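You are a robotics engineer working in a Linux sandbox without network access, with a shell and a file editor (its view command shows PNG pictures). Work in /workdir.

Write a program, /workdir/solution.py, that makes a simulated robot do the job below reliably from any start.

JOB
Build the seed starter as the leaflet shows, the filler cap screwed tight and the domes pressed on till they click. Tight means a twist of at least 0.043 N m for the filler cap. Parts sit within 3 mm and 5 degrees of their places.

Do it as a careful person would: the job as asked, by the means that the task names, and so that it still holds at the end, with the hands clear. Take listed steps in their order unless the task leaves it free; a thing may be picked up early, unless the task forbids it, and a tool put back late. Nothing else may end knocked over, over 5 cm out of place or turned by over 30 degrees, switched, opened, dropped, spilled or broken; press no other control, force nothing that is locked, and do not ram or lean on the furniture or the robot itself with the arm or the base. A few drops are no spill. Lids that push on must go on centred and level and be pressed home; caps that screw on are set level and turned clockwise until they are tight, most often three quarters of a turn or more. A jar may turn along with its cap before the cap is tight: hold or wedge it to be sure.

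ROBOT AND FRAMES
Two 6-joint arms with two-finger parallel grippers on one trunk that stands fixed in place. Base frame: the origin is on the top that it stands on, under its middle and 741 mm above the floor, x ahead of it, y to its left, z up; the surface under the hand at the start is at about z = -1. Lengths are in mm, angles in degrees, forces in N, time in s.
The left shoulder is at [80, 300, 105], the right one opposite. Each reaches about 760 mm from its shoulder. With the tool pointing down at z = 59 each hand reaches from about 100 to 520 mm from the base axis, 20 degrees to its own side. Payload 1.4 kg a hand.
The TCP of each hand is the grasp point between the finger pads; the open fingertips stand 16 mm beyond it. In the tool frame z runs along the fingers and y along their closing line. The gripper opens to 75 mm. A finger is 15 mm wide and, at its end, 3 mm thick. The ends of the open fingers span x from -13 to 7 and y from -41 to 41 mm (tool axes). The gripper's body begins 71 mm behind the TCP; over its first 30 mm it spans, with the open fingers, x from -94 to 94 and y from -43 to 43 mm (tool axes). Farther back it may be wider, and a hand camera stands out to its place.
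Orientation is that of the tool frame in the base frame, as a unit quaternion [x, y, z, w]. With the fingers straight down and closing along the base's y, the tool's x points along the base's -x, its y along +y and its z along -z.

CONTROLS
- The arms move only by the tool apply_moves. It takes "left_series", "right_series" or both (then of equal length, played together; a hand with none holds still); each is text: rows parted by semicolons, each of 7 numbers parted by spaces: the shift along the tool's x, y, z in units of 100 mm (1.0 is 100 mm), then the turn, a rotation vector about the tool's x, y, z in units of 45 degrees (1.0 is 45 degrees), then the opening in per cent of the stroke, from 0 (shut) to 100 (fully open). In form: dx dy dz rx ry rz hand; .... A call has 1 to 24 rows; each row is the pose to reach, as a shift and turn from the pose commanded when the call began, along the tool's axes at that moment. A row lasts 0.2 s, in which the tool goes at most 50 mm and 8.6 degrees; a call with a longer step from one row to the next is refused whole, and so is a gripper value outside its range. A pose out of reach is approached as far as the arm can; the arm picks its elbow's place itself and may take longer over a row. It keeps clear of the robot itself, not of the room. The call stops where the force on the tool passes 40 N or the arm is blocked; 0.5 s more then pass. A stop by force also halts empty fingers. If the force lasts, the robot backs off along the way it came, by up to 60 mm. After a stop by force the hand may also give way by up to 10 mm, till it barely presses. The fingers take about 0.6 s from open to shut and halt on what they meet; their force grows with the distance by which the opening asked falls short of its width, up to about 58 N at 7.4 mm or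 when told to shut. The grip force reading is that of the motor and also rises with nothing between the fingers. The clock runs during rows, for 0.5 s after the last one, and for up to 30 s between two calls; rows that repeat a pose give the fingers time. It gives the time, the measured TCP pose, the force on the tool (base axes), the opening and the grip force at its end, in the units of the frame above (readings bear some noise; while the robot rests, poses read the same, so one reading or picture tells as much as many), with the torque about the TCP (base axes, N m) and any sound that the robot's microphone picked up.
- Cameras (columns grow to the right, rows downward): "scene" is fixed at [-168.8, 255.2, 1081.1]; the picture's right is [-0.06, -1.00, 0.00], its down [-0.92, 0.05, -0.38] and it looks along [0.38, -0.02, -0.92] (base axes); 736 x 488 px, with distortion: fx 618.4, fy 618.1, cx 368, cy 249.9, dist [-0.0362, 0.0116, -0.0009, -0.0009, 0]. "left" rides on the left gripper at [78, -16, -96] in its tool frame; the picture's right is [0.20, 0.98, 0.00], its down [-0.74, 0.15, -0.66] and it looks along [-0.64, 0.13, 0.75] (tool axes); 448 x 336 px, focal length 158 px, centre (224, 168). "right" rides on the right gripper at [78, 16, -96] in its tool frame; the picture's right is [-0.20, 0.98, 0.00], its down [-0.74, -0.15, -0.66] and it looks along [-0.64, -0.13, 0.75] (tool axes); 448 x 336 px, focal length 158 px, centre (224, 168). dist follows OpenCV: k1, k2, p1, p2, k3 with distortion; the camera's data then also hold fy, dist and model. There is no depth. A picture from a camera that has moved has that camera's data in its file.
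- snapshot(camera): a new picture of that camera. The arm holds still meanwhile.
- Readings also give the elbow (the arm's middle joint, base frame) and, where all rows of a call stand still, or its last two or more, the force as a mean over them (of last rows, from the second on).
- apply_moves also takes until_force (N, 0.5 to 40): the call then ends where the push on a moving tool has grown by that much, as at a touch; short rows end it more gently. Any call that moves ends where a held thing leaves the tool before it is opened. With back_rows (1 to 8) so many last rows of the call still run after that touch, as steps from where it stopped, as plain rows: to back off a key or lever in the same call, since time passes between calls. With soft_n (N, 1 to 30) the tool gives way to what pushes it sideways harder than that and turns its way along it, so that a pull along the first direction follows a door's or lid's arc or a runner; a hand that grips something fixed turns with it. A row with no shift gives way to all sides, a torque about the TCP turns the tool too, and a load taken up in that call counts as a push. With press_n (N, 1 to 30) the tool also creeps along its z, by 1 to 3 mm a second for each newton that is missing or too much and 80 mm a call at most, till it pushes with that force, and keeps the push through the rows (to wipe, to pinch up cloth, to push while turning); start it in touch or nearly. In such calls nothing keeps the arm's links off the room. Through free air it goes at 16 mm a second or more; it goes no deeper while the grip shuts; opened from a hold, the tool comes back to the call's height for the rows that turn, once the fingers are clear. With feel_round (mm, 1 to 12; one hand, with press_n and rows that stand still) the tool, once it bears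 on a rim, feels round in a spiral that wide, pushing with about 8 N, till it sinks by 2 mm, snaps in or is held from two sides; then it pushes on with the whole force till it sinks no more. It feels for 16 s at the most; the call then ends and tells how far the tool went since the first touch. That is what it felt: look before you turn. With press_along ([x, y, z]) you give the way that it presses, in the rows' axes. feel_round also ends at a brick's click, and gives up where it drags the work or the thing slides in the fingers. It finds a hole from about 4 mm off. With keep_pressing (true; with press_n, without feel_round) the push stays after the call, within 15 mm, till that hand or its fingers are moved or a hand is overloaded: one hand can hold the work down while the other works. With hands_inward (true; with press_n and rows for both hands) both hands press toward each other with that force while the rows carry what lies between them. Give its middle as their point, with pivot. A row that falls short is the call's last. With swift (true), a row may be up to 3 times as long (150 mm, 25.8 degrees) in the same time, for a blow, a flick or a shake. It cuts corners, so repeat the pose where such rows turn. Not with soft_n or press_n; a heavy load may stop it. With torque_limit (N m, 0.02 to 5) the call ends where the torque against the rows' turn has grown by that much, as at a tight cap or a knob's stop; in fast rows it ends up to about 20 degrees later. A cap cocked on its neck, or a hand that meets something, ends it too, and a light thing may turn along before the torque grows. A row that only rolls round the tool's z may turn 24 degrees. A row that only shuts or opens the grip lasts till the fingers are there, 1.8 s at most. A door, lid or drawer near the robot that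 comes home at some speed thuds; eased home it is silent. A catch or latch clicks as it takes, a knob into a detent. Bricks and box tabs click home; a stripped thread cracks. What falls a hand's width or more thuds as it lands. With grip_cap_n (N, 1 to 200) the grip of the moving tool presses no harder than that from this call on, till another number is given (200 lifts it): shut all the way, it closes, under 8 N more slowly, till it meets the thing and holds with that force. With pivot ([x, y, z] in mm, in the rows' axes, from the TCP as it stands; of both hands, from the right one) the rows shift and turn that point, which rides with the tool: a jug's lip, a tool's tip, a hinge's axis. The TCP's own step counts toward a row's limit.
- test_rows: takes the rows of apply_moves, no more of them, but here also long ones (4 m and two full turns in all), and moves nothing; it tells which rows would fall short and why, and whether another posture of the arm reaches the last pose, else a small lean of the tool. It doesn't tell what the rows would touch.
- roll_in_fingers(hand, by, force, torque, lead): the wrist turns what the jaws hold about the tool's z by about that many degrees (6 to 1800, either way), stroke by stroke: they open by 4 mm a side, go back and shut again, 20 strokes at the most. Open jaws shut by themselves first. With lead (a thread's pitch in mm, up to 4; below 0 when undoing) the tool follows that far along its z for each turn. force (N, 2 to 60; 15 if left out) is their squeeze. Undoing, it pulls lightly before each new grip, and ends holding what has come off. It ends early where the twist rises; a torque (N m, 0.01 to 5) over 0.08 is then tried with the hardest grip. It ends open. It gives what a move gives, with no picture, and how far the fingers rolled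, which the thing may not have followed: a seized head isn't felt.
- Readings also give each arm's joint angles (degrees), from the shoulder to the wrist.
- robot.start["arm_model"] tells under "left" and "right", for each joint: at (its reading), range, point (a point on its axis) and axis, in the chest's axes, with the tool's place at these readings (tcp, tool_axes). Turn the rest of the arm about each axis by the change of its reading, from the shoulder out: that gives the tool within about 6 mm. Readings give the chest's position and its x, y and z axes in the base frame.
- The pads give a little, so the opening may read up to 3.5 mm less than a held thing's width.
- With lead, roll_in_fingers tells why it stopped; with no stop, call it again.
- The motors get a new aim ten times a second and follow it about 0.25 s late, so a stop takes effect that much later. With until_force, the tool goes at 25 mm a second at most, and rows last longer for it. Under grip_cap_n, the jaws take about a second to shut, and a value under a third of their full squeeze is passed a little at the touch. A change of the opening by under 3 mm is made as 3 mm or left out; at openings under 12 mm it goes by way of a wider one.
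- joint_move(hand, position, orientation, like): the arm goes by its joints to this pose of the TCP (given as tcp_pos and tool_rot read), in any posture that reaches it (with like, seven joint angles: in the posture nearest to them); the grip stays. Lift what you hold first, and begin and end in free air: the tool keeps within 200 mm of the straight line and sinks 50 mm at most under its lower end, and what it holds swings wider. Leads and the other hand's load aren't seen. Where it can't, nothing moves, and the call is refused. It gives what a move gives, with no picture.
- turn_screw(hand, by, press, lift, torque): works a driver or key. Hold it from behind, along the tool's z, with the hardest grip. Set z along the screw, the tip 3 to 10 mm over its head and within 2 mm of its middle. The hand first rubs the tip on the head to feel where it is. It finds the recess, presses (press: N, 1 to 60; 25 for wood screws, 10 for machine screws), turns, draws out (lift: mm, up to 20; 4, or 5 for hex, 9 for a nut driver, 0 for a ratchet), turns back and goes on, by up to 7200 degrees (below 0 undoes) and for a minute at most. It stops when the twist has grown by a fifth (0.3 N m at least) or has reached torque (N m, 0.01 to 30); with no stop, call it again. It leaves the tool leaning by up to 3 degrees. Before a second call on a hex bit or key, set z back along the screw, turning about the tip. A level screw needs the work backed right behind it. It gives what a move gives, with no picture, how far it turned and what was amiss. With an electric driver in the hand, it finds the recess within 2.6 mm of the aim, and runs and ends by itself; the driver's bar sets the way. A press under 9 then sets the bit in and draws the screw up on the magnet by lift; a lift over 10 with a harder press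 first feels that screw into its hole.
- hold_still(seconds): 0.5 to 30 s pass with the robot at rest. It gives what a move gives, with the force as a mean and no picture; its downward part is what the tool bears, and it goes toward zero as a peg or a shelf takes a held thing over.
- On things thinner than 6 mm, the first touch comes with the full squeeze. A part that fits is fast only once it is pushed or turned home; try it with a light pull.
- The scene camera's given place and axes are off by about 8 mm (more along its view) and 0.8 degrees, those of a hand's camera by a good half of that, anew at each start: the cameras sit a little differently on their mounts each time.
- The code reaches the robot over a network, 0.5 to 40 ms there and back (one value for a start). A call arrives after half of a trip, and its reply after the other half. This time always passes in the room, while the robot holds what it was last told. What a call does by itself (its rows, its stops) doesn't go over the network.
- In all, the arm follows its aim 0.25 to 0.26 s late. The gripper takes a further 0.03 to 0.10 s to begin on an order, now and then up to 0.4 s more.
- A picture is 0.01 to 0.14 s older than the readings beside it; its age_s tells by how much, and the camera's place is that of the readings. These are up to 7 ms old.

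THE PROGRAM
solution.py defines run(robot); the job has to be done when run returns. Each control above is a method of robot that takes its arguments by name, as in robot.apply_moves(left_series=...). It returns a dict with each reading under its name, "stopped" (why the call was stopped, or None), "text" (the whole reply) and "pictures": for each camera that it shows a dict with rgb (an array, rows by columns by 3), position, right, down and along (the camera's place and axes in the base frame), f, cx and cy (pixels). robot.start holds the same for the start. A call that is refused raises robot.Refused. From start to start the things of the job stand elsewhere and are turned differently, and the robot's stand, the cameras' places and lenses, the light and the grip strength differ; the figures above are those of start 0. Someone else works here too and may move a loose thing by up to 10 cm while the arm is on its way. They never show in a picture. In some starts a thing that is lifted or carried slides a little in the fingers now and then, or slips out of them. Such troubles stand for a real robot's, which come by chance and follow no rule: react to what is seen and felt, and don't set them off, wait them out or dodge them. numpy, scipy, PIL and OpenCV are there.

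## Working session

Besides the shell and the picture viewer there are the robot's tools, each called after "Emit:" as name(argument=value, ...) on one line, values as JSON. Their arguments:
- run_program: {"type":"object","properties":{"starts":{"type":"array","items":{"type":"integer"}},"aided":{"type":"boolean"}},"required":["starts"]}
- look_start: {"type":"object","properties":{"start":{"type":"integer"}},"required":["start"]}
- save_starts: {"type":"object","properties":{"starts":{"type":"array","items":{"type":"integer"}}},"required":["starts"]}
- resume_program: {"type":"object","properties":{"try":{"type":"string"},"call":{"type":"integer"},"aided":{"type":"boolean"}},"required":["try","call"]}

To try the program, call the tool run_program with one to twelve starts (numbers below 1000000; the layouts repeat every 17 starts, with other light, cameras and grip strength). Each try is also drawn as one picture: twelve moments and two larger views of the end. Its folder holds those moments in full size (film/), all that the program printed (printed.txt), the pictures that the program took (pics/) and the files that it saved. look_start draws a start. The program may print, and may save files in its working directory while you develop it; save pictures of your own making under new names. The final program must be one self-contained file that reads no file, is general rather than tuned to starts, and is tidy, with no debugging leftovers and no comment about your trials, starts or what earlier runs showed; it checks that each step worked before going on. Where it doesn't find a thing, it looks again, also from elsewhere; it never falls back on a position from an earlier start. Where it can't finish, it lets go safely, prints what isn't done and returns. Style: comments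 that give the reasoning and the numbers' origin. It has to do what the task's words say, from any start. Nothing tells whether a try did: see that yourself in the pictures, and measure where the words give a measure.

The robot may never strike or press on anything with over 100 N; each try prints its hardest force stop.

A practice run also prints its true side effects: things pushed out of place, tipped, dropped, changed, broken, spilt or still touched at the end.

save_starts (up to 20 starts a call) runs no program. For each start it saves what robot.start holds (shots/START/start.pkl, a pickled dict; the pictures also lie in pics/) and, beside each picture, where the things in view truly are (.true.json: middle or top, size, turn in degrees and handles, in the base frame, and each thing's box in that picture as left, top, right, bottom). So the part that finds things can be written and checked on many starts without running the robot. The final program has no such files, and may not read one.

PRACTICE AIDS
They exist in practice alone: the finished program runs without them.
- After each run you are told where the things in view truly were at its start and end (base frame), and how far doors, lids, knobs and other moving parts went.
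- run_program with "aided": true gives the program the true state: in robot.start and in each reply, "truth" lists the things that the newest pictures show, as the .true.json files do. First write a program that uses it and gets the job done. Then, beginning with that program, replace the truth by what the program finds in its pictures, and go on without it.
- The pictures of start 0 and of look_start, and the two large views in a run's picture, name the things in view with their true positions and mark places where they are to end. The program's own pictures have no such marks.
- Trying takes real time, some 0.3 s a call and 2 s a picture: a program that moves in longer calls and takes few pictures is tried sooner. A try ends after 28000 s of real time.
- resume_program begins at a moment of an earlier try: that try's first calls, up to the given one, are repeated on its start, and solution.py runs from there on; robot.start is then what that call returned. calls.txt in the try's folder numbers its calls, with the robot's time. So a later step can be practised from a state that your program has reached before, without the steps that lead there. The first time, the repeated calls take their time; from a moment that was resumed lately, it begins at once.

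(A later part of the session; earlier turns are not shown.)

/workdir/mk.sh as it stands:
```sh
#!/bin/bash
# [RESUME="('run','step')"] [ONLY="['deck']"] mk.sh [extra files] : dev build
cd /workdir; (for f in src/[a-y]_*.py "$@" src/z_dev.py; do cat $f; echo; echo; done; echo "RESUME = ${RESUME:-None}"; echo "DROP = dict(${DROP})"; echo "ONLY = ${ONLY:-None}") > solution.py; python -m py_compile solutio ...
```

```bash
cd /workdir && cat src/f_hand.py
```

```text
# ---------------------------------------------------------------- taking and setting

ANY_WAY = range(-180, 180, 15)
FINGERTIP = 16.3  # mm beyond the TCP
STANDOFF = 40.0  # the hand comes and goes along its fingers, over this distance
LIFT, HIGH_LIFT = 28, 52  # the pellets' tray is 20 mm deep, the baskets' rack and the mast's holder up to 42 mm

# The squeeze (N) for each kind of part: light for peat and thin plastic, hard for what is held far from its middle.
SQUEEZE = {"pump": 25, "deck": 45, "cap": 12, "basket": 12, "pellet": 5, "dome": 16, "mast": 50, "lamp": 50}
# The ways to take a part, best first: its width there, the spot for the
# fingertips, headings and tilts. Tall parts need a tilt, as the wrist cannot
# point straight down so high up. The deck is held by the web between two holes.
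GRIPS = {
    "pump": [(12.8, (0, 0, 38), ANY_WAY, (0, 10, 20))],
    "deck": [(25.5, (x, y, 4), (heading,), (0, 8, 16)) for y, heading in ((-2.5, 0), (2.5, 180)) for x in (5, -57)],
    "cap": [(35, (0, 0, 3), ANY_WAY, (0,))],
    "basket": [(50, (0, 0, 42), ANY_WAY, (0, 10, 20))],
    "pellet": [(28.3, (0, 0, 44), ANY_WAY, (10, 20, 0, 30))],
    "dome": [(49, (0, 0, 6), ANY_WAY, (0, 10, 20))],
    "mast": [(20, (0, 0, 130), (0, 180), (28, 34))],
    "lamp": [(29, LAMP_SLEEVE + 4 * Z, (0,), (38,))],
}
# Grips that serve to turn a part round or to stand it up; here the fingers aim at the spot. The
# hand's tilts before and after share the quarter turn, which keeps it off the board in both.
ANY_TILT = range(-142, 143, 8)
SPARE_GRIPS = {
    "pump": [(12.8, (0, 0, 48), ANY_WAY, range(-110, 111, 8))],
    "deck": [(26, (NECK_X, 0, 22), ANY_WAY, (0, 15, -15))],
    "cap": [(35, (0, 0, z), ANY_WAY, ANY_TILT) for z in (11, 5)],
    "basket": [(50, (0, 0, 44), ANY_WAY, ANY_TILT)],
    "pellet": [(width, (0, 0, z), ANY_WAY, ANY_TILT) for width, z in ((28.3, 44), (28.3, 52), (24, 14))],
    "dome": [(49, (0, 0, z), ANY_WAY, ANY_TILT) for z in (14, 7)],
    "mast": [(20, (0, 0, 146), (0, 180), ANY_TILT), (12, (0, 0, 146), (-90, 90), ANY_TILT)],
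    "lamp": [(38.6, (x, -29.6, 11), (-90, 90), (0, 12)) for x in (-32, 32)]
            + [(29, LAMP_SLEEVE + 16 * Z, (0, 180), (-20, 0, 20))],
}
# The tool's pose in the part's axes, the part's width there, by how much the fingers
# open wider than that, and how far off the part's middle they come down.
Grip = namedtuple("Grip", "tool width slack aside", defaults=(14, 0))
MOST_COMFORT = 21


def backed(T, mm=STANDOFF):
    return T @ pose(-mm * Z)


class Handler(Mover):
    """Finds parts, chooses grips, takes parts and sets them down."""

    def __init__(self, robot):
        super().__init__(robot)
        self.memo = {}  # grips and comforts, kept during one choice
        self.stopover = None  # where the held part goes first, if it is only held for turning it round
        self.failed = []  # tool poses at which a grip has failed; the next try prefers another

    def spares_foot(self, T):
        """The camera's middle has to stay 95 mm from the axis of the arm's foot; this is what is left over."""
        return norm(carry(T, MOUNT[:3, 3])[:2] - self.arm.points[0, :2]) - 95

    def comfort(self, T, opening, part, rise, nudge=0):
        """How well the hand can work on a part in this pose and up to rise mm above it, from
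        -inf (not at all) to MOST_COMFORT. It may push loose domes aside by nudge mm."""
        if T[2, 2] > -0.45 or abs(T[2, 1]) > 0.45:  # the fingers point down and close about level
            return -np.inf
        key = (*T.round(2).ravel(), opening)
        if key not in self.memo:
            self.memo[key] = -np.inf
            way, points, own = [T, raised(T, 8), backed(T)], hand_points(opening), self.world.family(part)
            clear = self.clearance(way, points, own) + nudge
            if nudge and clear.min() > 0:
                loose = [p for p in self.world.parts.values() if p.kind == "dome" and p.parent is self.world.board]
                clear = np.minimum(clear, self.clearance(way, points, own + loose))
            foot = min(self.spares_foot(T), self.spares_foot(backed(T)))
            if clear.min() > 0.5 and foot > 0 and self.room(q := self.solve(T)) > 2:
                room = min(self.room(q), self.room(self.solve(raised(T, rise), q)))
                if room > -3 and self.reach(backed(T), q, strict=False) is not None:
                    failures = sum(norm(offset(T, tried) * (1, 1, 1, 20, 20, 20)) < 10 for tried in self.failed)
                    self.memo[key] = (min(*clear[1:], 9) + 0.5 * min(room, 12) + 0.3 * min(foot, 20)
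                                      - 0.02 * abs(q[5]) - 5 * failures)
        return self.memo[key]

    def best_turn(self, part, goal, grip):
        """Of the turns that leave a part looking the same at its goal, the handiest: its comfort and the goal so turned."""
        turned = [goal @ pose(R=rz(angle)) for angle in range(0, 360, SYMMETRY[part.kind] or 15)]
        return max([(self.comfort(T @ grip.tool, grip.width + 8, part, 5), T) for T in turned], key=first_item)

    def grips(self, part, spare):
        """The grips for a part, each after what it costs for not being the first choice."""
        scale = self.world.scale
        for i, (width, spot, headings, tilts) in enumerate(GRIPS[part.kind]):
            for (k, tilt), heading in product(enumerate(tilts), headings):
                yield 3 * i + k, Grip(hand_pose(np.array(spot) * scale + FINGERTIP * Z, heading, tilt), width * scale)
        for i, (width, spot, headings, tilts) in enumerate(SPARE_GRIPS[part.kind] if spare else ()):
            for heading, tilt, depth in product(headings, tilts, (8, 13)):
                T = backed(hand_pose(np.array(spot) * scale, heading, tilt), depth)
                yield i + depth - 7, Grip(T, width * scale)
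                # Where a round part lies against something, a finger wedges in between and rolls it aside.
                for aside in () if SYMMETRY[part.kind] else (0, -5, 5):
                    yield i + depth, Grip(T @ pose(aside * Y), width * scale, 4, aside)

    def best_grip(self, part, source, goal, spare=False):
        """The grip that best takes a part from the source to the goal (None if none does), after its merit."""
        if (part, spare) not in self.memo:
            self.memo[part, spare] = sorted(self.grips(part, spare), key=first_item)
        best = -np.inf, None
        rise = HIGH_LIFT if part.kind == "mast" else 15  # the mast has no room to lean until it is out of its holder
        for cost, grip in self.memo[part, spare]:
            if 2 * MOST_COMFORT - cost < best[0]:
                break
            merit = self.comfort(source @ grip.tool, grip.width + grip.slack, part, rise, 4 * (grip.slack < 10)) - cost
            if merit + MOST_COMFORT > best[0]:
                best = max(best, (merit + self.best_turn(part, goal, grip)[0], grip), key=first_item)
        return best

    def free_spots(self, part, turns):
        """Poses on the board, with any of the turns, in which a part has room all round."""
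        world, spots = self.world, []
        step = 40 if norm(part.box[1, :2]) > 50 else 80
        points = part.points * world.scale
        for x, y, R in product(range(-250, 120, step), range(-160, 0, 3 * step // 4), turns):
            place = world.resting(part, np.array((x, y, 0)) * world.scale, R)
            overhang = world.board.solids[0].distance(carry(place, points) * (1, 1, 0) / world.scale).max()
            spot = world.where(world.board) @ place
            if overhang < 25 and self.clearance([raised(spot, 15)], points, [part])[0] > 14:
                spots.append(spot)
        return spots

    def views_of(self, point):
        """Hand poses that show a spot from different sides, in the part of the picture that the fingers leave free."""
        bearing = np.degrees(np.arctan2(*(point - self.arm.points[0])[1::-1]))
        views, points = [], self.extent()
        for heading, tilt in ((0, 0), (60, 0), (-60, 0), (0, 22), (100, 0), (-100, 0)):
            for distance in (120, 170, 220):
                T = backed(hand_pose(point, bearing - 90 + heading, tilt), distance)
                # Within 65 mm of the axis of the arm's foot, the open hand may meet the shoulder.
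                off_foot = norm(carry(T, points)[:, :2] - self.arm.points[0, :2]).min() > 65
                if off_foot and self.reach(T, strict=False) is not None and self.clearance([T], points)[0] > 20:
                    views.append(T)
                    break
        return views

    def find(self, part):
        """Look for a part where it was last, then round about, until a further view confirms how it lies."""
        world = self.world
        likely = [Sighting(part.parent, part.place, False)]
        likely += [Sighting(world.board, pose(np.array(spot[:3]) * world.scale, rz(spot[3])), True)
                   for _, kind, _, spot in PACKING if kind == part.kind]
        likely += [Sighting(world.parts[parent], pose(np.array(seat) * world.scale), False) for name, parent, seat in STEPS
                   if world.parts[name].kind == part.kind]
        last = world.spot(part, part.box.mean(0))[:3, 3] * (1, 1, 0)
        spots = [last + way for way in (0, -130 * X, 140 * Y, -140 * Y, 110 * X)]
        spots += [world.spot(world.board, (x, -70, 0))[:3, 3] for x in (-220, 0, 220)]
        part.lost = True
        if not self.held:
            self.arm.opening = STROKE
        views, eyes, latest, marks = [], [], [], None
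        for spot in spots:
            spot[2] = world.floor(spot + 120 * Z, world.standing())[0]
            outlooks = self.views_of(spot)[:2]
            for _ in range(6):
                if not outlooks:
                    break
                self.travel(outlooks.pop(0))
                world.look()
                eyes.append(world.view.eye)
                sighting = world.seek(part, likely + latest, views)
                if views and not sighting and (sighting := world.seek(part, likely)):
                    views = []  # it has rolled on, or was not what it seemed
                if not sighting:
                    continue
                T = world.where(sighting.parent) @ sighting.place
                before, marks = marks, carry(T, (part.box.mean(0) + [0 * Z, 30 * Z]) * world.scale)
                note('sighted', len(views), sighting.parent.name, marks[0], int(tilt_of(sighting.place)), int(yaw_of(sighting.place)), sighting.flat)  # dev
                if views and norm(marks - before).max() < 5:
                    slack = spread((2, 2, 0.3), (0.3, 0.3, 2)) if sighting.flat else spread(2, 3)
                    world.put(part, sighting.parent, sighting.place, slack)
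                    world.absorb()
                    return
                views, latest = views[-1:] + [world.view], [sighting]
                # The next look is from the side that is farthest from all earlier ones.
                outlooks[:0] = sorted(self.views_of(marks[0]), key=lambda T: -norm(carry(T, MOUNT[:3, 3]) - eyes).min())[:2]

    def look(self):
        """Look at the work. The lamp head, when held, hides all but scraps of it, which would mislead."""
        self.world.look(self.world.parts["tank"], hand_only=self.held is self.world.parts["lamp"])

    def look_at(self, part):
        """Take a look, and make sure that a part is where it was, going by what shows best of it and all it carries."""
        world = self.world
        world.look(part)
        witness = max(world.family(part), key=lambda p: p.shown)
        note('at', witness.name, witness.shown, witness.edge_match, float(witness.colour_match))  # dev
        if self.held and witness.shown < 10:
            return  # the way the hand holds its load leaves the part out of the picture
        moved = not witness.seen
        if part.seen and witness.edge_match < 0.65 and part.parent is world.board and part.kind in ("tank", "deck", "lamp"):
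            # Slid along itself, a long part still fits most of its old edges.
            rival = world.seek(part, [Sighting(part.parent, part.place, True)])
            moved = rival and norm(offset(world.where(rival.parent) @ rival.place, world.where(part))[:3]) > 10
        if moved:
            part.lost = True
            raise Trouble(f"the {part.name} is not where it was")

    def inspect(self, part):
        """Look at a part from two sides, since one view tells little of what lies along its line of sight."""
        self.arm.opening = STROKE
        views = self.views_of(self.world.spot(part, part.box.mean(0))[:3, 3])
        for view in views[:3][-2:]:
            self.travel(view)
            self.look_at(part)

    def shut_on(self, part, width):
        self.fingers(0, grip_cap_n=SQUEEZE[part.kind])
        # The pads give by up to 3.5 mm.
        if not -4.5 < self.arm.gap - width < 2.5:
            raise Trouble(f"the fingers have closed to {self.arm.gap:.0f} mm, not {width:.0f} mm")
        self.arm.least_gap = self.arm.gap - 5

    def open_by(self, mm):
        self.arm.least_gap = -np.inf
        self.fingers(self.arm.gap + mm)

    def take(self, part, grip):
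        """Grip a part, lift it free and see how it sits in the hand."""
        world = self.world
        self.failed.append(world.where(part) @ grip.tool)  # until it has worked
        self.arm.opening = grip.width + grip.slack
        self.travel(backed(world.where(part) @ grip.tool))
        self.look_at(part)
        self.glide(backed(world.where(part) @ grip.tool, 20))
        self.look_at(part)
        self.settle(backed(world.where(part) @ grip.tool, 20), across=2, height=3, degrees=2, tries=2)
        self.glide(world.where(part) @ grip.tool, free=False)
        self.settle(world.where(part) @ grip.tool, across=1.2, height=1.5, tries=3)
        place = inv(world.tool()) @ world.where(part)
        self.shut_on(part, grip.width)
        self.failed.pop()
        self.arm.sounds = ""
        # The closing fingers centre the part between them.
        place[1, 3] -= carry(place @ grip.tool, -grip.aside * Y)[1]
        world.put(part, HAND, place, spread((1.2, 0.3, 0.5), (0.3, 0.4, 1.5), -place[:3, 3]))
        self.glide(raised(world.tool(), HIGH_LIFT if part.kind in ("basket", "mast") else LIFT), free=False)
        self.look()

    def let_go(self, parent, place):
        """Leave the held part at a place on its new parent, and draw the hand back."""
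        self.relax()
        self.world.put(self.held, parent, place, spread((0.6, 0.6, 0.2), (0.1, 0.1, 0.3)))
        self.open_by(9)
        self.glide(backed(self.world.tool()), free=False)

    def own_grip(self):
        return Grip(inv(self.held.place), self.arm.gap)

    def set_down(self):
        """Set the held part down at its stopover or, if it has none, upright on the handiest free spot."""
        world, part = self.world, self.held
        self.memo.clear()
        spots = self.free_spots(part, [rz(0), rz(35)]) if self.stopover is None else [self.stopover]
        if not spots:
            raise Trouble(f"there is no room to set the {part.name} down")
        spot = max([self.best_turn(part, T, self.own_grip()) for T in spots], key=first_item)[1]
        self.travel(raised(spot, 15) @ inv(part.place))
        self.look()
        if part.kind == "mast":  # it topples from 3.4 degrees on
            self.settle(raised(spot, 15) @ inv(part.place), across=6, height=6, degrees=0.8)
        self.glide(raised(spot, -3) @ inv(part.place), step=4, free=False)
        landed = nudged(spot, offset(world.where(part), spot) * (1, 1, 0, 0, 0, 1))
        self.let_go(world.board, inv(world.where(world.board)) @ landed)

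    def grip_for(self, part, source, goal):
        """The grip for fitting a part, after its merit. The mast hardly stands by itself, so any grip will do."""
        best = self.best_grip(part, source, goal)
        return self.best_grip(part, source, goal, True) if part.kind == "mast" and not best[1] else best

    def way_round(self, part, goal):
        """A grip for moving a part, and a free spot where it is turned so that it can be taken the way its
        goal needs. If it has fallen over and cannot be stood up from there, it is laid down so that it can."""
        all_round = range(0, 360, 45)
        upright = [rz(a) for a in {"lamp": (-15, 10, 35), "pump": all_round}.get(part.kind, [0])]
        lying = [rz(a) @ R for a in all_round for R in FALLEN.get(part.kind, ()) if tilt_of(R) < 179]
        source, best = self.world.where(part), (-np.inf,)

        def onward(spot):
            if tilt_of(spot) < 45 or part.kind == "mast":
                return self.grip_for(part, spot, goal)[0]
            stood = pose(spot[:3, 3] * (1, 1, 0), self.world.where(self.world.board)[:3, :3])
            return max(self.best_grip(part, spot, stood @ pose(R=R), True)[0] for R in upright)

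        for turns in (lying, upright) if part.kind == "mast" else (upright, lying):
            for spot in self.free_spots(part, turns):
                merit, grip = self.best_grip(part, source, spot, True)
                if merit + 5 > best[0] + 0.3:
                    best = max(best, (min(merit + 5, onward(spot)), grip, spot), key=first_item)
            if best[0] > -np.inf:
                note('turn round', best[0], best[2][:2, 3], yaw_of(best[2]), tilt_of(best[2]), best[1].tool[:3, 3], 180 - tilt_of(best[1].tool))  # dev
                return best[1:]
        part.lost = True  # it may not lie as it seemed to
        raise Trouble(f"there is no way to take the {part.name}")

    def fetch(self, part, goal):
        """Have a part in the hand in such a way that it can be brought to the goal. Returns the goal's handiest turn."""
        for _ in range(4):
            if self.held and self.stopover is not None:
                self.set_down()
            self.memo.clear()
            if self.held:
                return self.best_turn(part, goal, self.own_grip())[1]
            merit, grip = self.grip_for(part, self.world.where(part), goal)
            note('grip', merit, self.solve(self.world.where(part) @ grip.tool)) if grip else 0  # dev
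            grip, self.stopover = (grip, None) if merit > -np.inf else self.way_round(part, goal)
            self.take(part, grip)
            note('in hand', d6(offset(inv(part.place), grip.tool)), self.arm.gap)  # dev
        raise Trouble(f"the {part.name} does not stay as it is set down")
```

```bash
cd /workdir && cat src/g_job.py src/z_dev.py
```

```text
# ---------------------------------------------------------------- the job

HOVER = 7.0  # mm over a mouth while aiming: corrections with a run-up dip by up to 5 mm
PROBE = 5.0  # mm by which a part is first let into its mouth; if it lands on the rim, that is under 10 N
# For each kind: how far over its seat it enters the mouth, how far in it is
# let go or pressed on, and the play (mm and degrees of turn) within which it is aimed.
Fit = namedtuple("Fit", "depth lowered play twist")
FITS = {
    "pump": Fit(7.9, 7.9, 0.6, 1.0),
    "deck": Fit(7.8, 7.8, 0.5, 0.25),
    "cap": Fit(12.7, 8.3, 0.5, 5),
    "basket": Fit(40.4, 40.4, 2.0, 5),
    "pellet": Fit(51.4, 41, 1.5, 5),
    "dome": Fit(6.3, 2.7, 0.5, 5),
    "mast": Fit(43.1, 43.1, 1.2, 1.2),
    "lamp": Fit(24, 24, 1.2, 1.2),
}
# Where a part is tried next if it has landed on the rim, in mm along the line
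# of sight, along which the camera judges worst, and across it.
RETRIES = [(0, 0), (0, 0), (0.8, 0), (-0.8, 0), (0, 0.6), (0, -0.6), (1.7, 0), (-1.7, 0)]
# How a part that has jammed half way is rocked, in degrees about the tank's x and y.
ROCKING = [(0, 0), (-3, 0), (3, 0), (0, 2.5), (0, -2.5), (-5, 0), (0, 0)]
# Where the TCP goes for a first picture of the whole kit, and where next if that shows too little.
OUTLOOKS = [(250, 340, 160), (230, 420, 170), (230, 250, 170)]
# Views that between them show the whole board: the hand's spot on it, heading and tilt.
VIEWS = [((0, -100, 140), 70, 0), ((130, -90, 125), 10, 20), ((190, -90, 110), -70, 0),
         ((40, -90, 120), -90, 0), ((-130, -110, 115), -30, 15), ((-200, -110, 105), 50, 0)]
# Rise of the wrist's torque (N m) that shows a tight cap: the 0.043 asked for,
# and more than the 0.04 by which the joints' friction wavers.
TIGHT = 0.1
TRIES = 8  # at each step
# After how many failed tries a part is set down and taken anew, if not two. The black pump hardly
# shows inside the tank, the lamp head blinds the camera, and the mast hardly stands by itself.
RETAKE = {"pump": 1, "lamp": 1, "mast": TRIES}


class Builder(Handler):
    """Goes through the leaflet's steps."""

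    def survey(self):
        """Find the board, then look over it from all sides. That places the parts and calibrates arm and camera."""
        self.arm.retake(self.arm.solve(raised(self.arm.tool(self.arm.q), 20)))
        for outlook in OUTLOOKS:
            self.world = world = World(self.arm)
            self.follow([self.reach(pose(outlook, DOWN))])
            # The board lies crosswise within this arm's reach; the search covers all that is left to chance by that.
            world.put(world.board, None, pose((345, 375, 0), rz(-90)), spread((25, 50, 0.01), (0.01, 0.01, 5)))
            if world.look(first=True) > 0.7:
                break
        else:
            raise Trouble("the kit is nowhere to be seen")
        for view in VIEWS:
            self.travel(world.where(world.board) @ hand_pose(*view), 30)
            world.look()

    def nose(self):
        """The point of the held part that goes in first, in tool axes."""
        return carry(self.held.place, LAMP_SLEEVE * self.world.scale * (self.held.kind == "lamp"))

    def nose_off(self, goal):
        """How far the held part's nose is from where it would be at a tool pose."""
        return carry(self.world.tool(), self.nose()) - carry(goal, self.nose())

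    def leaning(self, goal, degrees, pivot=(0, 0, 0), shift=(0, 0, 0)):
        """A tool pose, leant about a point (from the held part's nose) and shifted, all in the tank's axes."""
        axes = self.world.where(self.world.parts["tank"])[:3, :3]
        about = pose(carry(goal, self.nose()) + axes @ pivot, axes)
        return about @ pose(shift, turn(np.radians([*degrees, 0]))) @ inv(about) @ goal

    def probe(self, goal, fit):
        """Aim the held part from just over a mouth, then let it down. goal gives the tool's pose as last seen."""
        self.glide(raised(goal(), HOVER))
        for _ in range(2 if fit.play < 1 else 1):
            self.look()
            self.settle(goal(), self.nose(), fit.play, 2.5, (1.5, 1.5, fit.twist), short=HOVER)
        self.dip(self.nose_off(goal())[2] + PROBE, self.nose())

    def hook(self, goal, fit):
        """Start a square end where the mouth cannot be seen closely enough: leant so that
        one corner leads, it lands 4 mm to the safe side, slides till it catches and straightens up."""
        axes = self.world.where(self.world.parts["tank"])[:3, :3]
        side = 1 if self.held.kind == "lamp" else -1  # the sleeve goes over its mate, the mast into it
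        corner, lean = side * np.array([10.3, 6.3, 0]) * self.world.scale, side * np.array([-12, 8])
        # The mast's top gives by some millimetres, as the mast is loose in its socket.
        give = np.array([-1, -2, 0]) * (side > 0)

        def tell(what):  # dev
            c = carry(inv(goal()), carry(goal(), self.nose()) + axes @ corner)  # dev
            note(what, axes.T @ (carry(self.world.tool(), c) - carry(goal(), c)), axes.T @ d6(offset(self.world.tool(), goal()))[3:], self.arm.force)  # dev

        self.probe(lambda: self.leaning(goal(), lean, corner, (4, 3.5, -2) + give / 2), fit)
        tell('touch')  # dev
        slide = (axes @ (give - 3.5) - self.nose_off(goal())) * (1, 1, 0)
        self.push(axes @ (-1, -1, -1.5), self.nose(), slide, rows=8)
        tell('slid')  # dev
        self.glide(self.leaning(goal(), lean / 2, corner, (-1, -1, -10) + give), step=3, free=False)
        tell('half')  # dev
        self.glide(raised(goal(), -12), step=3, free=False)
        tell('upright')  # dev

    def work_in(self, goal, rocking):
        """Lean on the held part, rocking it if need be, till it is at the goal. 6 N cannot tip the tank."""
        for k, degrees in enumerate(rocking):
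            if k:
                lead = max(self.nose_off(goal)[2] - 8, -2)
                self.glide(self.leaning(goal, degrees, shift=lead * Z), step=3, free=False)
            self.push(-6 * Z, self.nose())
            note('pushed', self.nose_off(goal)[2], self.arm.force)  # dev
            if self.nose_off(goal)[2] < 2.5:
                break
        if any(degrees):
            self.glide(raised(goal, -3), step=3, free=False)

    def insert(self, part, parent, seat):
        """Lower the held part into its mouth, trying again where it lands on the rim."""
        world, fit = self.world, FITS[part.kind]
        square = part.kind in ("mast", "lamp")

        def at(height):
            return raised(world.where(parent) @ seat, fit.depth * world.scale + height) @ inv(part.place)

        self.travel(at(22))
        if part.kind != "lamp":
            self.look_at(world.parts["tank"])
        for along, across in RETRIES:
            sideways = world.tool()[:3, 1]
            aside = pose((along * np.cross(sideways, Z) + across * sideways) * (2 if square else 1))
            (self.hook if square else self.probe)(lambda: aside @ at(0), fit)
            self.look()
            note('probe', self.nose_off(at(0))[2], self.arm.force)  # dev
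            if self.nose_off(at(0))[2] < 2.3 - min(PROBE, fit.lowered):  # 2.3 mm is what the arm's give may account for
                break
            self.dip(-HOVER, self.nose())
        else:
            raise Trouble(f"the {part.name} does not go in")
        down = at(-fit.lowered * world.scale)
        if fit.lowered > 15:
            self.glide(raised(down, -1), step=4, free=False)
        if self.nose_off(down)[2] > -1 and not square:
            self.dip(self.nose_off(down)[2] + 3, self.nose())
        note('lowered', self.nose_off(down)[2], self.arm.force)  # dev
        if square or self.nose_off(down)[2] > 1.5:
            self.work_in(down, ROCKING if square else ROCKING[:1])
        # The smooth mast may have slid through the fingers unseen; the look after letting go settles that.
        if not -6 < self.nose_off(down)[2] < (7 if part.kind == "mast" else 3):
            raise Trouble(f"the {part.name} does not come to rest at its depth")

    def press(self, point, most):
        """Push down through a point of the tool, harder and harder. Returns whether there has been a click."""
        for force in range(10, most + 1, 5):
            if "snap" not in self.arm.sounds:
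                self.push(-force * Z, point)
                note('press', force, self.arm.force)  # dev
        return "snap" in self.arm.sounds

    def click_on(self, dome, basket, seat):
        """Press the held dome home. The fingers may land on the basket first; then press on its top instead."""
        world, tip = self.world, np.array([4, 0, FINGERTIP])
        if self.press(self.nose(), 25):
            return self.let_go(basket, seat)
        self.let_go(basket, raised(seat, FITS["dome"].depth - FITS["dome"].lowered))
        self.fingers(0)
        self.look_at(dome)
        top = pose(world.spot(dome, dome.box[1] * Z)[:3, 3], world.tool()[:3, :3]) @ pose(-tip)
        self.glide(raised(top, HOVER))
        self.settle(top, tip, 1.5, 2.5, 3, short=HOVER)
        self.dip(HOVER + 3, tip)
        if not self.press(tip, 35):
            raise Trouble(f"the {dome.name} has not clicked")
        world.put(dome, basket, seat, spread(0.3, 0.1))
        self.glide(backed(world.tool(), 20), free=False)
        self.open_by(60)

    def swing(self, cap, hold, degrees, sink=0):
        """Turn the hand about the cap's axis, clockwise from above, and return its pose.
        hold is the tool's pose on the cap, but for that turn."""
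        axis, q, path = self.world.where(cap), self.world.joints(), []
        now = yaw_of(inv(axis) @ self.world.tool() @ inv(hold))
        for t in np.linspace(0, 1, 2 + int(abs(degrees) / 6))[1:]:
            q = self.reach(axis @ pose(-t * sink * Z, rz(now - t * degrees)) @ hold, q)
            path.append(q)
        self.follow(path, free=False)
        return axis @ pose(R=rz(now - degrees)) @ hold

    def screw(self, cap, deck, seat):
        """Turn the cap stroke by stroke until it is down on its seat and holds against the fingers.
        The wrist rolls from 70 to about -75 degrees in each stroke, well inside its range."""
        world = self.world
        width, hold, twists = 2 * cap.box[1, 0] * world.scale, hand_pose(16 * Z) @ pose(2 * X), []
        if self.held:
            own_hold = inv(cap.place)
            world.put(cap, deck, raised(seat, FITS["cap"].depth - FITS["cap"].lowered), spread((0.3, 0.3, 1), 0.1))
            self.swing(cap, own_hold, self.arm.q[5] + 90, 2)
            self.relax()
            self.open_by(12)
        else:
            height = (world.where(cap) - world.where(deck) @ seat)[2, 3]
            world.put(cap, deck, raised(seat, height), spread((0.3, 0.3, 1), 0.1))
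            self.arm.opening = width + 12
            self.travel(backed(world.where(cap) @ hold))
            self.look()
            self.glide(world.where(cap) @ hold)
        for _ in range(10):
            self.swing(cap, hold, self.arm.q[5] - 70)
            self.look()
            self.settle(self.swing(cap, hold, 4), across=1.0, height=2, degrees=(1.5, 1.5, 5), tries=5)
            self.shut_on(cap, width)
            stiff = False
            while self.arm.q[5] > -60 and not stiff:
                self.swing(cap, hold, 35, 1)
                twists.append(self.arm.moment[2])
                stiff = twists[-1] - min(np.median(twists), 0.09) > TIGHT  # turning freely, the wrist reads up to 0.09
                note('turn', self.arm.q[5], (inv(world.tool()) @ world.where(cap))[:3, 3], self.arm.force, self.arm.moment * 100, self.arm.gap)  # dev
            self.relax()
            self.open_by(12)
            world.loosen(cap, spread((0.01, 0.01, 1.5), 0.01))
            self.look_at(cap)
            height = cap.place[2, 3] - seat[2, 3]
            note('cap', cap.place[:3, 3] / world.scale, tilt_of(cap.place), stiff)  # dev
            if stiff and height < 1:
                return self.glide(backed(world.tool()), free=False)
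        raise Trouble("the cap does not get tight")

    def sits(self, part, parent, seat):
        """Whether a part is in its place. The deck is judged by its ends, as one alone may rest on the rim. For
        the cap and the domes, the twist and the click say more than a picture, so it is enough that they are near."""
        world = self.world
        T, goal = world.where(part), world.where(parent) @ seat
        marks = (part.box.mean(0) + np.outer((-120, 120), X) * (part.kind == "deck")) * world.scale
        off = norm(carry(T, marks) - carry(goal, marks)).max()
        note('sits', part.edge_match, float(off), float(tilt_of(inv(goal) @ T))) if off < 20 else 0  # dev
        if part.kind in ("cap", "dome"):
            return off < 7 and (part.kind == "cap" or "snap" in self.arm.sounds)
        return off < 3 and tilt_of(inv(goal) @ T) < 5

    def fit(self, name, parent, spot, again):
        """One try at a step of the leaflet, from whatever state the last try has left."""
        world = self.world
        part, parent = world.parts[name], world.parts[parent]
        fit, seat = FITS[part.kind], pose(np.array(spot) * world.scale)
        for thing in world.parts.values():
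            needed = thing in [part] + parent.chain()
            if thing.lost and needed or not thing.lost and thing.missed > 1 and thing.parent is world.board:
                self.find(thing)
            if thing.lost and needed:
                raise Trouble(f"the {thing.name} is nowhere to be seen")
        if self.held or not self.sits(part, parent, seat):
            if again and not self.held:
                self.inspect(world.parts["tank"])
            goal = raised(world.where(parent) @ seat, (fit.depth - fit.lowered) * world.scale + 2)
            turned = seat @ inv(goal) @ self.fetch(part, goal)
            self.insert(part, parent, turned)
            if part.kind == "dome":
                self.click_on(part, parent, turned)
            elif part.kind != "cap":
                self.let_go(parent, turned)
        if part.kind == "cap":
            return self.screw(part, parent, seat)
        self.look_at(part)
        if part.edge_match < 0.6:
            self.inspect(part)
        if not self.sits(part, parent, seat):
            raise Trouble(f"the {part.name} does not sit in its place")
        if part.kind == "mast" and part.place[0, 0] < 0:
            part.place = part.place @ pose(R=rz(180))  # it looks the same so, and its axes say where the lamp points

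    def back_off(self, trouble, put_down):
        """After a trouble, get the hand into free air."""
        world, part = self.world, self.held
        if part and isinstance(trouble, Slipped):
            T = inv(world.where(world.board)) @ world.where(part)
            world.put(part, world.board, pose(T[:3, 3] * (1, 1, 0), rz(yaw_of(T))), NUDGE)
            part.lost = True
        if self.held:
            self.glide(raised(world.tool(), FITS[part.kind].depth + 10), free=False)
            if put_down:
                self.set_down()
        else:
            self.open_by(10)
            if self.reach(backed(world.tool()), world.joints(), strict=False) is not None:
                self.glide(backed(world.tool()), free=False)

    def recover(self, trouble, put_down):
        """Back off; that may meet with a trouble of its own."""
        for _ in range(3):
            try:
                return self.back_off(trouble, put_down)
            except Trouble as further:
                note('further', further)  # dev
                trouble = further

    def do(self, name, parent, spot):
        """Try a step until it is done, and return whether it is."""
        self.arm.sounds = ""
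        for attempt in range(1, TRIES + 1):
            try:
                self.fit(name, parent, spot, attempt > 1)
                return True
            except Trouble as trouble:
                print(f"{name}: {trouble}")
                note(f"{name}: {trouble}")  # dev
                self.recover(trouble, attempt % RETAKE.get(name, 2) == 0)
        return False

    def withdraw(self):
        """Take the hand, empty, to the side of the board that leaves it more room."""
        world = self.world
        if self.held:  # it could not be brought to a free spot, so it is lowered onto what is under it
            points = carry(self.held.place, self.held.points * world.scale)
            gaps = self.clearance([raised(world.tool(), -mm) for mm in range(400)], points)
            self.glide(raised(world.tool(), -np.argmax(gaps < 1)), step=4, free=False)
            self.let_go(world.board, inv(world.where(world.board)) @ world.where(self.held))
        sides = [world.where(world.board) @ hand_pose((x, -110, 150)) for x in (-260, 260, -220, 220)]
        room = self.clearance(sides, self.extent()) - [100 * (self.reach(T, strict=False) is None) for T in sides]
        self.travel(sides[room.argmax()])


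def run(robot):
    builder = Builder(robot)
    left = list(STEPS)
    try:
        builder.survey()
        while left and builder.do(*left[0]):
            left.pop(0)
        builder.withdraw()
    except Trouble as trouble:
        print(trouble)
    print("Not fitted: " + ", ".join(step[0] for step in left) if left else "The seed starter is built.")


# ---- development only
import pickle, time, traceback, zlib
np.set_printoptions(precision=1, suppress=True, linewidth=200)
LOG = []
NOTES = []
def note(*a):
    NOTES.append(f"[{len(LOG)}] " + " ".join(f"{x:.2f}" if isinstance(x, float) else str(x) for x in a))
def say(*a):
    note(*a); print(NOTES[-1])
def d6(d): return np.r_[d[:3], np.degrees(d[3:])]
class Recorder:
    def __init__(s, r):
        s.r = r; s.start = r.start; s.Refused = r.Refused
    def __getattr__(s, name):
        def call(**kw):
            o = getattr(s.r, name)(**kw)
            LOG.append(dict(name=name, kw=kw, o=o))
            extra = {k: v for k, v in o.items() if not k.startswith(('left_', 'right_', 'chest', 'left joints', 'right joints')) and k not in ('text', 'truth', 'pictures', 'clock', 'taken') and v is not None}
            if extra and name != 'test_rows': note('EXTRA', name, extra)
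            return o
        return call
_look, _put, _loosen = World.look, World.put, World.loosen
FOCUS, EVENTS, INSIDE, KNOWN = [None], [], [0], {}
def _dev_put(w, part, parent, place, doubt):
    if not INSIDE[0] and LOG: EVENTS.append(('put', part.name, getattr(parent, 'name', parent), place.copy(), doubt))
    _put(w, part, parent, place, doubt)
def _dev_loosen(w, part, doubt):
    if not INSIDE[0] and LOG: EVENTS.append(('loosen', part.name, doubt))
    _loosen(w, part, doubt)
World.put, World.loosen = _dev_put, _dev_loosen
def _dev_look(w, *a, **k):
    aim = w.arm.aim.copy(); lost = [n for n, p in w.parts.items() if p.lost]
    INSIDE[0] = 1; m = _look(w, *a, **k); INSIDE[0] = 0
    LOG[-1].update(events=EVENTS[:], watched=[p.name for p in a], kw=k, focus=FOCUS[0], lost=lost); EVENTS.clear()
    lay = w.layout(); e, o = w.expected_edges(lay); parts = list(lay)
    n = sum(x['name'] == 'snapshot' for x in LOG)
    LOG[-1].update(aim=aim, px=w.view.project(e[:, 0])[0].astype('f4'), camera=w.view.camera, scale=w.scale, tool=w.tool(), hidden=np.packbits(w.view.hidden),
                   state=np.array([0 if not p.seen else 2 if p.in_hand else 1 for p in parts] + [3])[o].astype('u1'), poses={p.name: T for p, T in lay.items()})
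    bad = [f'{p.name}:{p.shown:.0f}/{p.edge_match:.2f}/{p.colour_match:.2f}' for p in parts[1:] if p.shown >= 20 and (not p.seen or p.in_hand)]
    tr = LOG[-1]['o'].get('truth'); more = []
    if tr:
        tr = tr['things'] if isinstance(tr, dict) else tr
        def true(p):
            if p not in lay: return None
            c = carry(lay[p], p.box.mean(0) * w.scale) - w.errors[38] * Z
            if p.kind == 'deck': c[2] -= 3.9
            key = {'lamp': 'head'}.get(p.kind, p.kind)
            t = min((t for t in tr if t['name'].endswith(key) and 'centre' in t), key=lambda t: norm(t['centre'] - c), default=None)
            return t and (c - t['centre'], t)
        KNOWN.update({t['name']: t for t in tr if t['name'].endswith('tank')}); tr = tr + list(KNOWN.values())
        ref = true(w.parts['tank']); p = w.parts.get(FOCUS[0])
        if p in lay and true(p):
            e, t = true(p); more = ['| err', e - (ref[0] if ref else 0), 'true', *[int(v) for v in t['centre']], 'tilt', t['tilt'], 'yaw', int(t['yaw'])]
    note(f'look#{n}', float(m), *bad, *more)
    return m
World.look = _dev_look
_settle = Mover.settle
def _dev_settle(m, goal, point=(0, 0, 0), *a, **k):
    n = len(LOG); f = lambda: d6(offset(goal @ pose(point), m.world.tool() @ pose(point))); d0 = f()
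    ok = _settle(m, goal, point, *a, **k)
    note('settle', ok, len(LOG) - n, d0, '->', f())
    return ok
Mover.settle = _dev_settle
STATES = {}
def _state(b):
    w, a = b.world, b.arm
    return pickle.dumps(dict(
        arm={k: v for k, v in vars(a).items() if k != 'robot'},
        world={k: v for k, v in vars(w).items() if k not in ('arm', 'board', 'parts', 'view')},
        job={k: v for k, v in vars(b).items() if k not in ('arm', 'world', 'memo')},
        parts={n: ({k: v for k, v in vars(p).items() if k not in ('palette', 'solids', 'parent', 'box', 'points')}, getattr(p.parent, 'name', p.parent), {k: v for k, v in vars(p.palette).items() if k in ('own', 'other')}) for n, p in w.parts.items()}))
def _restore(b, blob):
    s = pickle.loads(blob); w = b.world
    vars(b.arm).update(s['arm']); vars(w).update(s['world']); vars(b).update(s['job'])
    for n, (v, parent, pal) in s['parts'].items():
        p = w.parts[n]; vars(p).update(v); p.parent = w.parts.get(parent, parent); vars(p.palette).update(pal)
if 'Builder' in globals():
    _survey, _fit = Builder.survey, Builder.fit
    def _dev_survey(b):
        if RESUME: _restore(b, zlib.decompress(SAVED[1][RESUME[1]][1])); b.skip = True
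        else: _survey(b)
    def _dev_fit(b, name, *a):
        if RESUME and name == RESUME[1]: b.skip = False
        if getattr(b, 'skip', False) or (ONLY and not any(o in name for o in ONLY)): return
        if name not in STATES: STATES[name] = (BASE + len(LOG), zlib.compress(_state(b)))
        FOCUS[0] = name; note('=====', name, 'call', BASE + len(LOG))
        return _fit(b, name, *a)
    Builder.survey, Builder.fit = _dev_survey, _dev_fit
_insert, _follow = Builder.insert, Mover.follow
def _dev_insert(b, part, *a):
    b.drop = DROP.pop(part.name, None)
    if b.drop == 'any': b.drop = abs(b.arm.q[0] * 1000) % 1 * 0.7 + 0.1; say('dropping', part.name, b.drop)
    return _insert(b, part, *a)
def _dev_follow(b, path, *a, **k):
    share, b.drop = getattr(b, 'drop', None), None
    if share is None: return _follow(b, path, *a, **k)
    _follow(b, path[:int(share * len(path)) + 1]); b.open_by(12); b.fingers(0)
    raise Slipped('let fall for practice')
Builder.insert, Mover.follow = _dev_insert, _dev_follow
_do = Builder.do
Builder.do = lambda b, *a: _do(b, *a) or bool(ONLY)
_run = run
def run(robot):
    global SAVED, BASE
    t = time.time(); r = Recorder(robot); BASE = 0
    if RESUME:
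        SAVED = pickle.load(open(f'/workdir/runs/{RESUME[0]}/state.pkl', 'rb')); r.start = SAVED[0]; BASE = SAVED[1][RESUME[1]][0]
    try: _run(r)
    except Exception: say(' | '.join(l.strip().replace('File "solution.py", ', '') for l in traceback.format_exc().split('\n') if l[:4] != '    ' and '_dev' not in l)[-500:])
    finally:
        print(len(LOG), 'calls', sum(x['name'] == 'snapshot' for x in LOG), 'pics', round(time.time() - t), 's', 'cpu', round(time.process_time()))
        if type(robot).__name__ != 'Offline':
            pickle.dump((r.start, LOG), open('log.pkl', 'wb')); open('notes.txt', 'w').write('\n'.join(NOTES) + '\n')
            pickle.dump((r.start, STATES), open('state.pkl', 'wb'))
```

```bash
sleep 420; cat /tmp/dry_out.txt; ps aux | grep dry.py | head; nproc
```

```text
0 1962 35.29 [[170] tr 41.02, [185] by None]
1 2041 37.88 [[175] tr 40.35, [186] by None]
2 2042 38.51 [[176] tr 40.85]
3 2035 39.28 [[174] tr 40.63]
4 1997 38.75 [[173] tr 41.19]
5 2009 35.14 [[27] by None, [178] tr 40.76]
6 1972 37.35 [[173] tr 40.88, [188] by None]
7 2047 37.74 [[179] tr 40.87]
8 2018 34.6 [[177] tr 41.06, [192] by None]
9 2054 40.25 [[21] tr 41.09 , [26] by None, [182] tr 40.89]
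10 2064 40.25 [[21] tr 41.05 , [26] by None, [184] tr 40.86]
11 2036 37.77 [[176] tr 40.81]
12 2015 38.5 [[174] tr 40.59]
13 2013 37.75 [[174] tr 40.84]
14 2031 35.9 [[179] tr 40.97, [195] by None]
15 1999 38.14 [[174] tr 41.05]
16 2036 38.51 [[175] tr 40.92]

real	1m25.204s
user	2m39.692s
sys	0m0.149s
agent    12069  0.0  0.0   4320  2632 ?        S    13:51   0:00 grep dry.py
2
```

```bash
cd /workdir && cp -r src src_v39 && ONLY="['pump','deck','basket','pellet','dome']" DROP="pump='any',**{'orange basket':'any','pellet 2':'any','dome 2':'any'}" ./mk.sh && tail -4 solution.py
```

```text
RESUME = None
DROP = dict(pump='any',**{'orange basket':'any','pellet 2':'any','dome 2':'any'})
ONLY = ['pump','deck','basket','pellet','dome']
```

Emit:
run_program(starts=[36,37,38,39], aided=true)

```text
start 36: the simulator could not run this start; take another

start 37: the program ran to its end; ended at 3042 s after 1001 calls; force stops 1, the hardest at 49 N; side effects: none; picture: runs/039_start37/film.png
truly, at the start (base frame, mm): mini pump middle [167.0, 602.0, 30.0], turned -83.0 degrees; pod deck middle [200.0, 425.0, 15.0], turned -83.0 degrees; yellow pod basket middle [210.0, 249.0, 28.0], turned -83.0 degrees; peat pellet middle [300.0, 260.0, 27.0], turned -83.0 degrees; purple pod basket middle [218.0, 187.0, 28.0], turned -83.0 degrees; peat pellet middle [307.0, 198.0, 27.0], turned -83.0 degrees; orange pod basket middle [225.0, 125.0, 28.0], turned -83.0 degrees; peat pellet middle [315.0, 136.0, 27.0], turned -83.0 degrees; lamp head middle [251.0, 702.0, 13.0], turned -173.0 degrees; filler cap middle [252.0, 613.0, 7.0], turned -83.0 degrees; pod dome middle [389.0, 271.0, 14.0], turned -83.0 degrees; pod dome middle [397.0, 209.0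, 14.0], turned -83.0 degrees; pod dome middle [404.0, 147.0, 14.0], turned -83.0 degrees; planter tank middle [346.0, 443.0, 35.0], turned -83.0 degrees; potting board middle [283.0, 435.0, 15.0], turned -83.0 degrees; seed starter leaflet middle [557.0, 442.0, 124.0], turned -83.0 degrees
truly, at the end (base frame, mm): pod deck middle [336.0, 429.0, 79.0], turned -80.0 degrees; yellow pod basket middle [322.0, 512.0, 64.0], turned 27.0 degrees; peat pellet middle [323.0, 513.0, 69.0], turned -37.0 degrees; purple pod basket middle [333.0, 454.0, 64.0], turned 55.0 degrees; peat pellet middle [333.0, 453.0, 69.0], turned -20.0 degrees; orange pod basket middle [353.0, 277.0, 19.0], turned -15.0 degrees; peat pellet middle [160.0, 562.0, 12.0], turned 48.0 degrees; lamp mast middle [351.0, 606.0, 95.0], turned -83.0 degrees; lamp head middle [245.0, 682.0, 13.0], turned -173.0 degrees; filler cap middle [247.0, 592.0, 7.0], turned -83.0 degrees; pod dome middle [322.0, 512.0, 99.0], turned -54.0 degrees; pod dome middle [333.0, 454.0, 99.0], turned 23.0 degrees; pod dome middle [198.0, 431.0, 14.0], turned -12.0 degrees; linen napkin middle [367.0, -80.0, 8.0], its own corners [[387.0, -63.0, -8.0], [415.0, -158.0, -6.0], [435.0, -150.0, 12.0], [364.0, 54.0, -8.0]], 28% lying open; guest tray leaflet middle [616.0, -79.0, 124.0], turned -83.0 degrees; planter tank middle [347.0, 430.0, 35.0], turned -80.0 degrees
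[23] dropping pump 0.62
pump: let fall for practice
pump: the pump does not come to rest at its depth
[181] dropping orange basket 0.58
orange basket: let fall for practice
orange basket: the fingers have closed to 42 mm, not 47 mm
orange basket: the orange basket is not where it was
orange basket: there is no way to take the orange basket
orange basket: there is no way to take the orange basket
orange basket: there is no way to take the orange basket
orange basket: there is no way to take the orange basket
orange basket: there is no way to take the orange basket
[309] dropping pellet 2 0.62
pellet 2: let fall for practice
pellet 3: the pellet 3 does not stay as it is set down
pellet 3: the pellet 3 does not stay as it is set down
pellet 3: the pellet 3 does not stay as it is set down
pellet 3: the pellet 3 does not stay as it is set down
pellet 3: the pellet 3 does not stay as it is set down
pellet 3: the pellet 3 does not stay as it is set down
pellet 3: the pellet 3 does not stay as it is set down
pellet 3: the pellet 3 does not stay as it is set down
dome 1: the fingers have closed to 34 mm, not 46 mm
[900] dropping dome 2 0.26
dome 2: let fall for practice
dome 3: the dome 3 is not where it was
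dome 3: the move was cut short: stopped in row 13 (left hand): the force on the tool passed its limit at 49 N (the readings are from after the stop); the commanded pose is now the measured one
dome 3: the pose is out of reach
dome 3: the pose is out of reach
dome 3: the pose is out of reach
dome 3: the pose is out of reach
dome 3: the pose is out of reach
dome 3: the pose is out of reach
The seed starter is built.
1001 calls 292 pics 8386 s cpu 5579

start 38: the program ran to its end; ended at 1663 s after 623 calls; force stops 0; side effects: none; picture: runs/039_start38/film.png
truly, at the start (base frame, mm): mini pump middle [256.0, 523.0, 35.0], turned -96.0 degrees; pod deck middle [247.0, 333.0, 19.0], turned -96.0 degrees; yellow pod basket middle [215.0, 152.0, 33.0], turned -96.0 degrees; peat pellet middle [309.0, 142.0, 32.0], turned -96.0 degrees; purple pod basket middle [208.0, 87.0, 33.0], turned -96.0 degrees; peat pellet middle [302.0, 76.0, 32.0], turned -96.0 degrees; orange pod basket middle [201.0, 21.0, 33.0], turned -96.0 degrees; peat pellet middle [295.0, 11.0, 32.0], turned -96.0 degrees; lamp mast middle [453.0, 501.0, 103.0], turned -96.0 degrees; lamp head middle [365.0, 604.0, 17.0], turned 174.0 degrees; filler cap middle [345.0, 513.0, 11.0], turned -96.0 degrees; pod dome middle [403.0, 131.0, 19.0], turned -96.0 degrees; pod dome middle [396.0, 66.0, 19.0], turned -96.0 degrees; pod dome middle [389.0, 1.0, 19.0], turned -96.0 degrees; planter tank middle [400.0, 317.0, 41.0], turned -96.0 degrees; potting board middle [334.0, 324.0, 20.0], turned -96.0 degrees
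truly, at the end (base frame, mm): pod deck middle [388.0, 318.0, 87.0], turned -96.0 degrees; yellow pod basket middle [397.0, 405.0, 71.0], turned -66.0 degrees; peat pellet middle [396.0, 404.0, 76.0], turned -36.0 degrees; purple pod basket middle [391.0, 344.0, 71.0], turned 24.0 degrees; peat pellet middle [492.0, 277.0, 7.0], turned -6.0 degrees; orange pod basket middle [383.0, 284.0, 71.0], turned 69.0 degrees; peat pellet middle [383.0, 283.0, 76.0], turned -74.0 degrees; lamp mast middle [453.0, 501.0, 103.0], turned -96.0 degrees; lamp head middle [365.0, 604.0, 17.0], turned 174.0 degrees; filler cap middle [345.0, 513.0, 11.0], turned -96.0 degrees; pod dome middle [397.0, 405.0, 108.0], turned 41.0 degrees; pod dome middle [391.0, 344.0, 108.0], turned -52.0 degrees; pod dome middle [383.0, 284.0, 108.0], turned -110.0 degrees; guest tray leaflet middle [541.0, -252.0, 127.0], turned -96.0 degrees; linen napkin middle [298.0, -196.0, 11.0], its own corners [[321.0, -185.0, -5.0], [327.0, -283.0, -3.0], [348.0, -280.0, 15.0], [325.0, -66.0, -5.0]], 28% lying open; planter tank middle [400.0, 317.0, 41.0], turned -96.0 degrees
[23] dropping pump 0.56
pump: let fall for practice
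pump: there is no way to take the pump
pump: there is no way to take the pump
pump: there is no way to take the pump
pump: there is no way to take the pump
pump: there is no way to take the pump
pump: there is no way to take the pump
pump: there is no way to take the pump
[219] dropping orange basket 0.23
orange basket: let fall for practice
[308] dropping pellet 2 0.76
pellet 2: let fall for practice
pellet 2: there is no way to take the pellet 2
pellet 2: there is no way to take the pellet 2
pellet 2: there is no way to take the pellet 2
pellet 2: there is no way to take the pellet 2
pellet 2: there is no way to take the pellet 2
pellet 2: there is no way to take the pellet 2
pellet 2: there is no way to take the pellet 2
[545] dropping dome 2 0.34
dome 2: let fall for practice
The seed starter is built.
623 calls 201 pics 1887 s cpu 410

start 39: the simulator could not run this start; take another
```

```bash
cd /workdir; ls runs | tail -6; ls runs/039_start36 runs/039_start39 2>&1 | head; cat n.sh; ./n.sh 039_start37 'orange basket' 'guess\|settle' | cut -c1-210 | head -70
```

```text
038_start36
038_start37
038_start38
038_start39
039_start37
039_start38
ls: cannot access 'runs/039_start36': No such file or directory
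ls: cannot access 'runs/039_start39': No such file or directory
#!/bin/bash
# n.sh RUN step [grep -v pattern]
awk -v s="===== $2" 'index($0,"=====")&&!index($0,s){p=0} index($0,s){p=1} p' runs/$1/notes.txt | grep -Ev "${3:-zzzz}" | sed -E 's/ +/ /g; s/\[ /[/g; s/ \]/]/g; s/\. / /g; s/\.\]/]/g' | cut -c1-190
[170] ===== orange basket call 170
[170] grip 41.11 [49.4 4.9 115.4 60.5 89 -4.2]
[173] look#57 0.79 | err [-3.4 0.5 -0.9] true 225 125 28 tilt 0 yaw -83
[173] at orange basket 148.42 0.73 0.96
[175] look#58 0.80 | err [-3.6 0.5 -0.8] true 225 125 28 tilt 0 yaw -83
[175] at orange basket 159.39 0.73 0.95
[175] settle True 0 [0.3 0.5 -0.3 0.2 0.1 0.4] -> [0.3 0.5 -0.3 0.2 0.1 0.4]
[178] settle True 2 [0.1 -1.9 0.1 -0.1 -0 -0] -> [-0.1 -0.7 -0.5 0.3 0 -0.2]
[181] realign orange basket 0.50 0.00 0.90 [-1.7 3.3 -3.4 3.4 2.3 -1.2]
[181] realign tank 0.62 0.93 0.94 [1 1.4 0.2 0 -0 0.1]
[181] look#59 0.79 orange basket:145/0.72/0.86 | err [-3.8 1.6 0.2] true 225 124 80 tilt 0 yaw -83
[181] in hand [0.8 0.2 1.3 1.1 -2 0.1] 46.80
[181] dropping orange basket 0.58
[183] EXTRA apply_moves {'heard': 'thud'}
[184] orange basket: let fall for practice
[186] ===== orange basket call 186
[188] look#60 0.79
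[188] guess board 19 [339.7 290.1 7.3] 8 False 0.51
[188] guess deck 1 [318.2 518.9 37.6] -82 False 0.56
[188] guess deck 1 [324.4 462.8 35.9] -85 False 0.72
[188] guess deck 4 [327.5 404.6 23.2] -82 False 0.67
[188] guess board 72 [332.5 282.9 10.8] 23 True 0.82
[188] guess board 72 [400.6 314.2 10.8] -151 True 0.56
[188] guess board 72 [380.3 325.9 10.8] -117 True 0.55
[188] guess board 180 [356.5 284.7 52.3] 178 True 0.54
[188] guess board 72 [332.5 282.9 10.8] 23 True 0.82
[188] guess board 72 [403.6 297.9 10.8] -175 True 0.53
[188] guess board 72 [357.1 321.5 10.8] -97 True 0.55
[188] guess board 180 [356.3 284.6 52.3] 178 True 0.54
[188] guess deck 7 [324.9 395.5 26] -84 False 0.57
[188] guess deck 3 [324.7 463.4 33.5] -89 False 0.65
[188] guess board 72 [330.9 282.8 13.7] 19 False 0.85
[188] guess board 73 [330 283.2 14.6] 31 False 0.86
[188] guess board 72 [329 281.8 17] 26 False 0.85
[188] guess board 69 [329.5 283.2 16] 11 False 0.91
[188] sighted 0 board [355.3 292.8 18.9] 71 106 True
[190] look#61 0.80
[190] guess board 20 [347.4 282.8 -3.8] -17 False 0.64
[190] guess deck 2 [323.6 462.1 36.4] -84 False 0.60
[190] guess board 71 [331.6 282.8 10.8] 19 True 0.64
[190] guess board 0 [357.3 296.5 0] -1 True 0.55
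[190] guess board 72 [332.4 285 10.8] -2 True 0.52
[190] guess board 72 [370.2 248.9 10.8] 101 True 0.52
[190] guess board 0 [357.6 296.6 0] -1 True 0.54
[190] guess board 72 [332.5 287.6 10.8] -11 True 0.55
[190] guess board 72 [373.7 248.6 10.8] 107 True 0.53
[190] guess board 72 [372.2 314.7 10.8] -125 True 0.51
[190] guess board 46 [334.5 284.2 10.5] -20 False 0.87
[190] guess board 47 [334.6 284.3 9.9] -15 False 0.87
[190] guess board 31 [339.5 288.9 1.5] 0 False 0.70
[190] guess board 46 [335 284.3 9.4] 4 False 0.87
[190] guess board 31 [340.4 287.1 1.2] 3 False 0.75
[190] guess board 46 [334.8 284.3 9.7] -1 False 0.88
[190] guess board 48 [334.4 284.2 8.8] 31 False 0.84
[190] guess board 47 [333.9 284.2 9.9] 35 False 0.87
[190] sighted 1 board [352 292.1 27.7] 46 81 False
[193] look#62 0.79
[193] guess deck 3 [330.7 400.6 22.2] -78 False 0.54
[193] guess board 46 [334.9 284.4 9.2] 2 False 0.91
[193] guess board 0 [360.3 294.8 0] -1 True 0.56
[193] guess board 72 [332.2 283 10.8] 22 True 0.62
[193] guess board 72 [381.7 286.3 10.8] 166 True 0.51
[193] guess board 72 [358.7 321.5 10.8] -97 True 0.52
[193] guess board 0 [359.1 293.7 0] -1 True 0.57
[193] guess board 72 [332.3 282.9 10.8] 22 True 0.62
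[193] guess board 72 [381.9 286.3 10.8] 165 True 0.52
[193] guess board 72 [358.6 321.7 10.8] -97 True 0.51
[193] guess board 0 [359.1 294.4 0] -1 True 0.57
[193] guess board 72 [332.3 282.8 10.8] 22 True 0.61
[193] guess board 72 [356.9 322.1 10.8] -95 True 0.51
```

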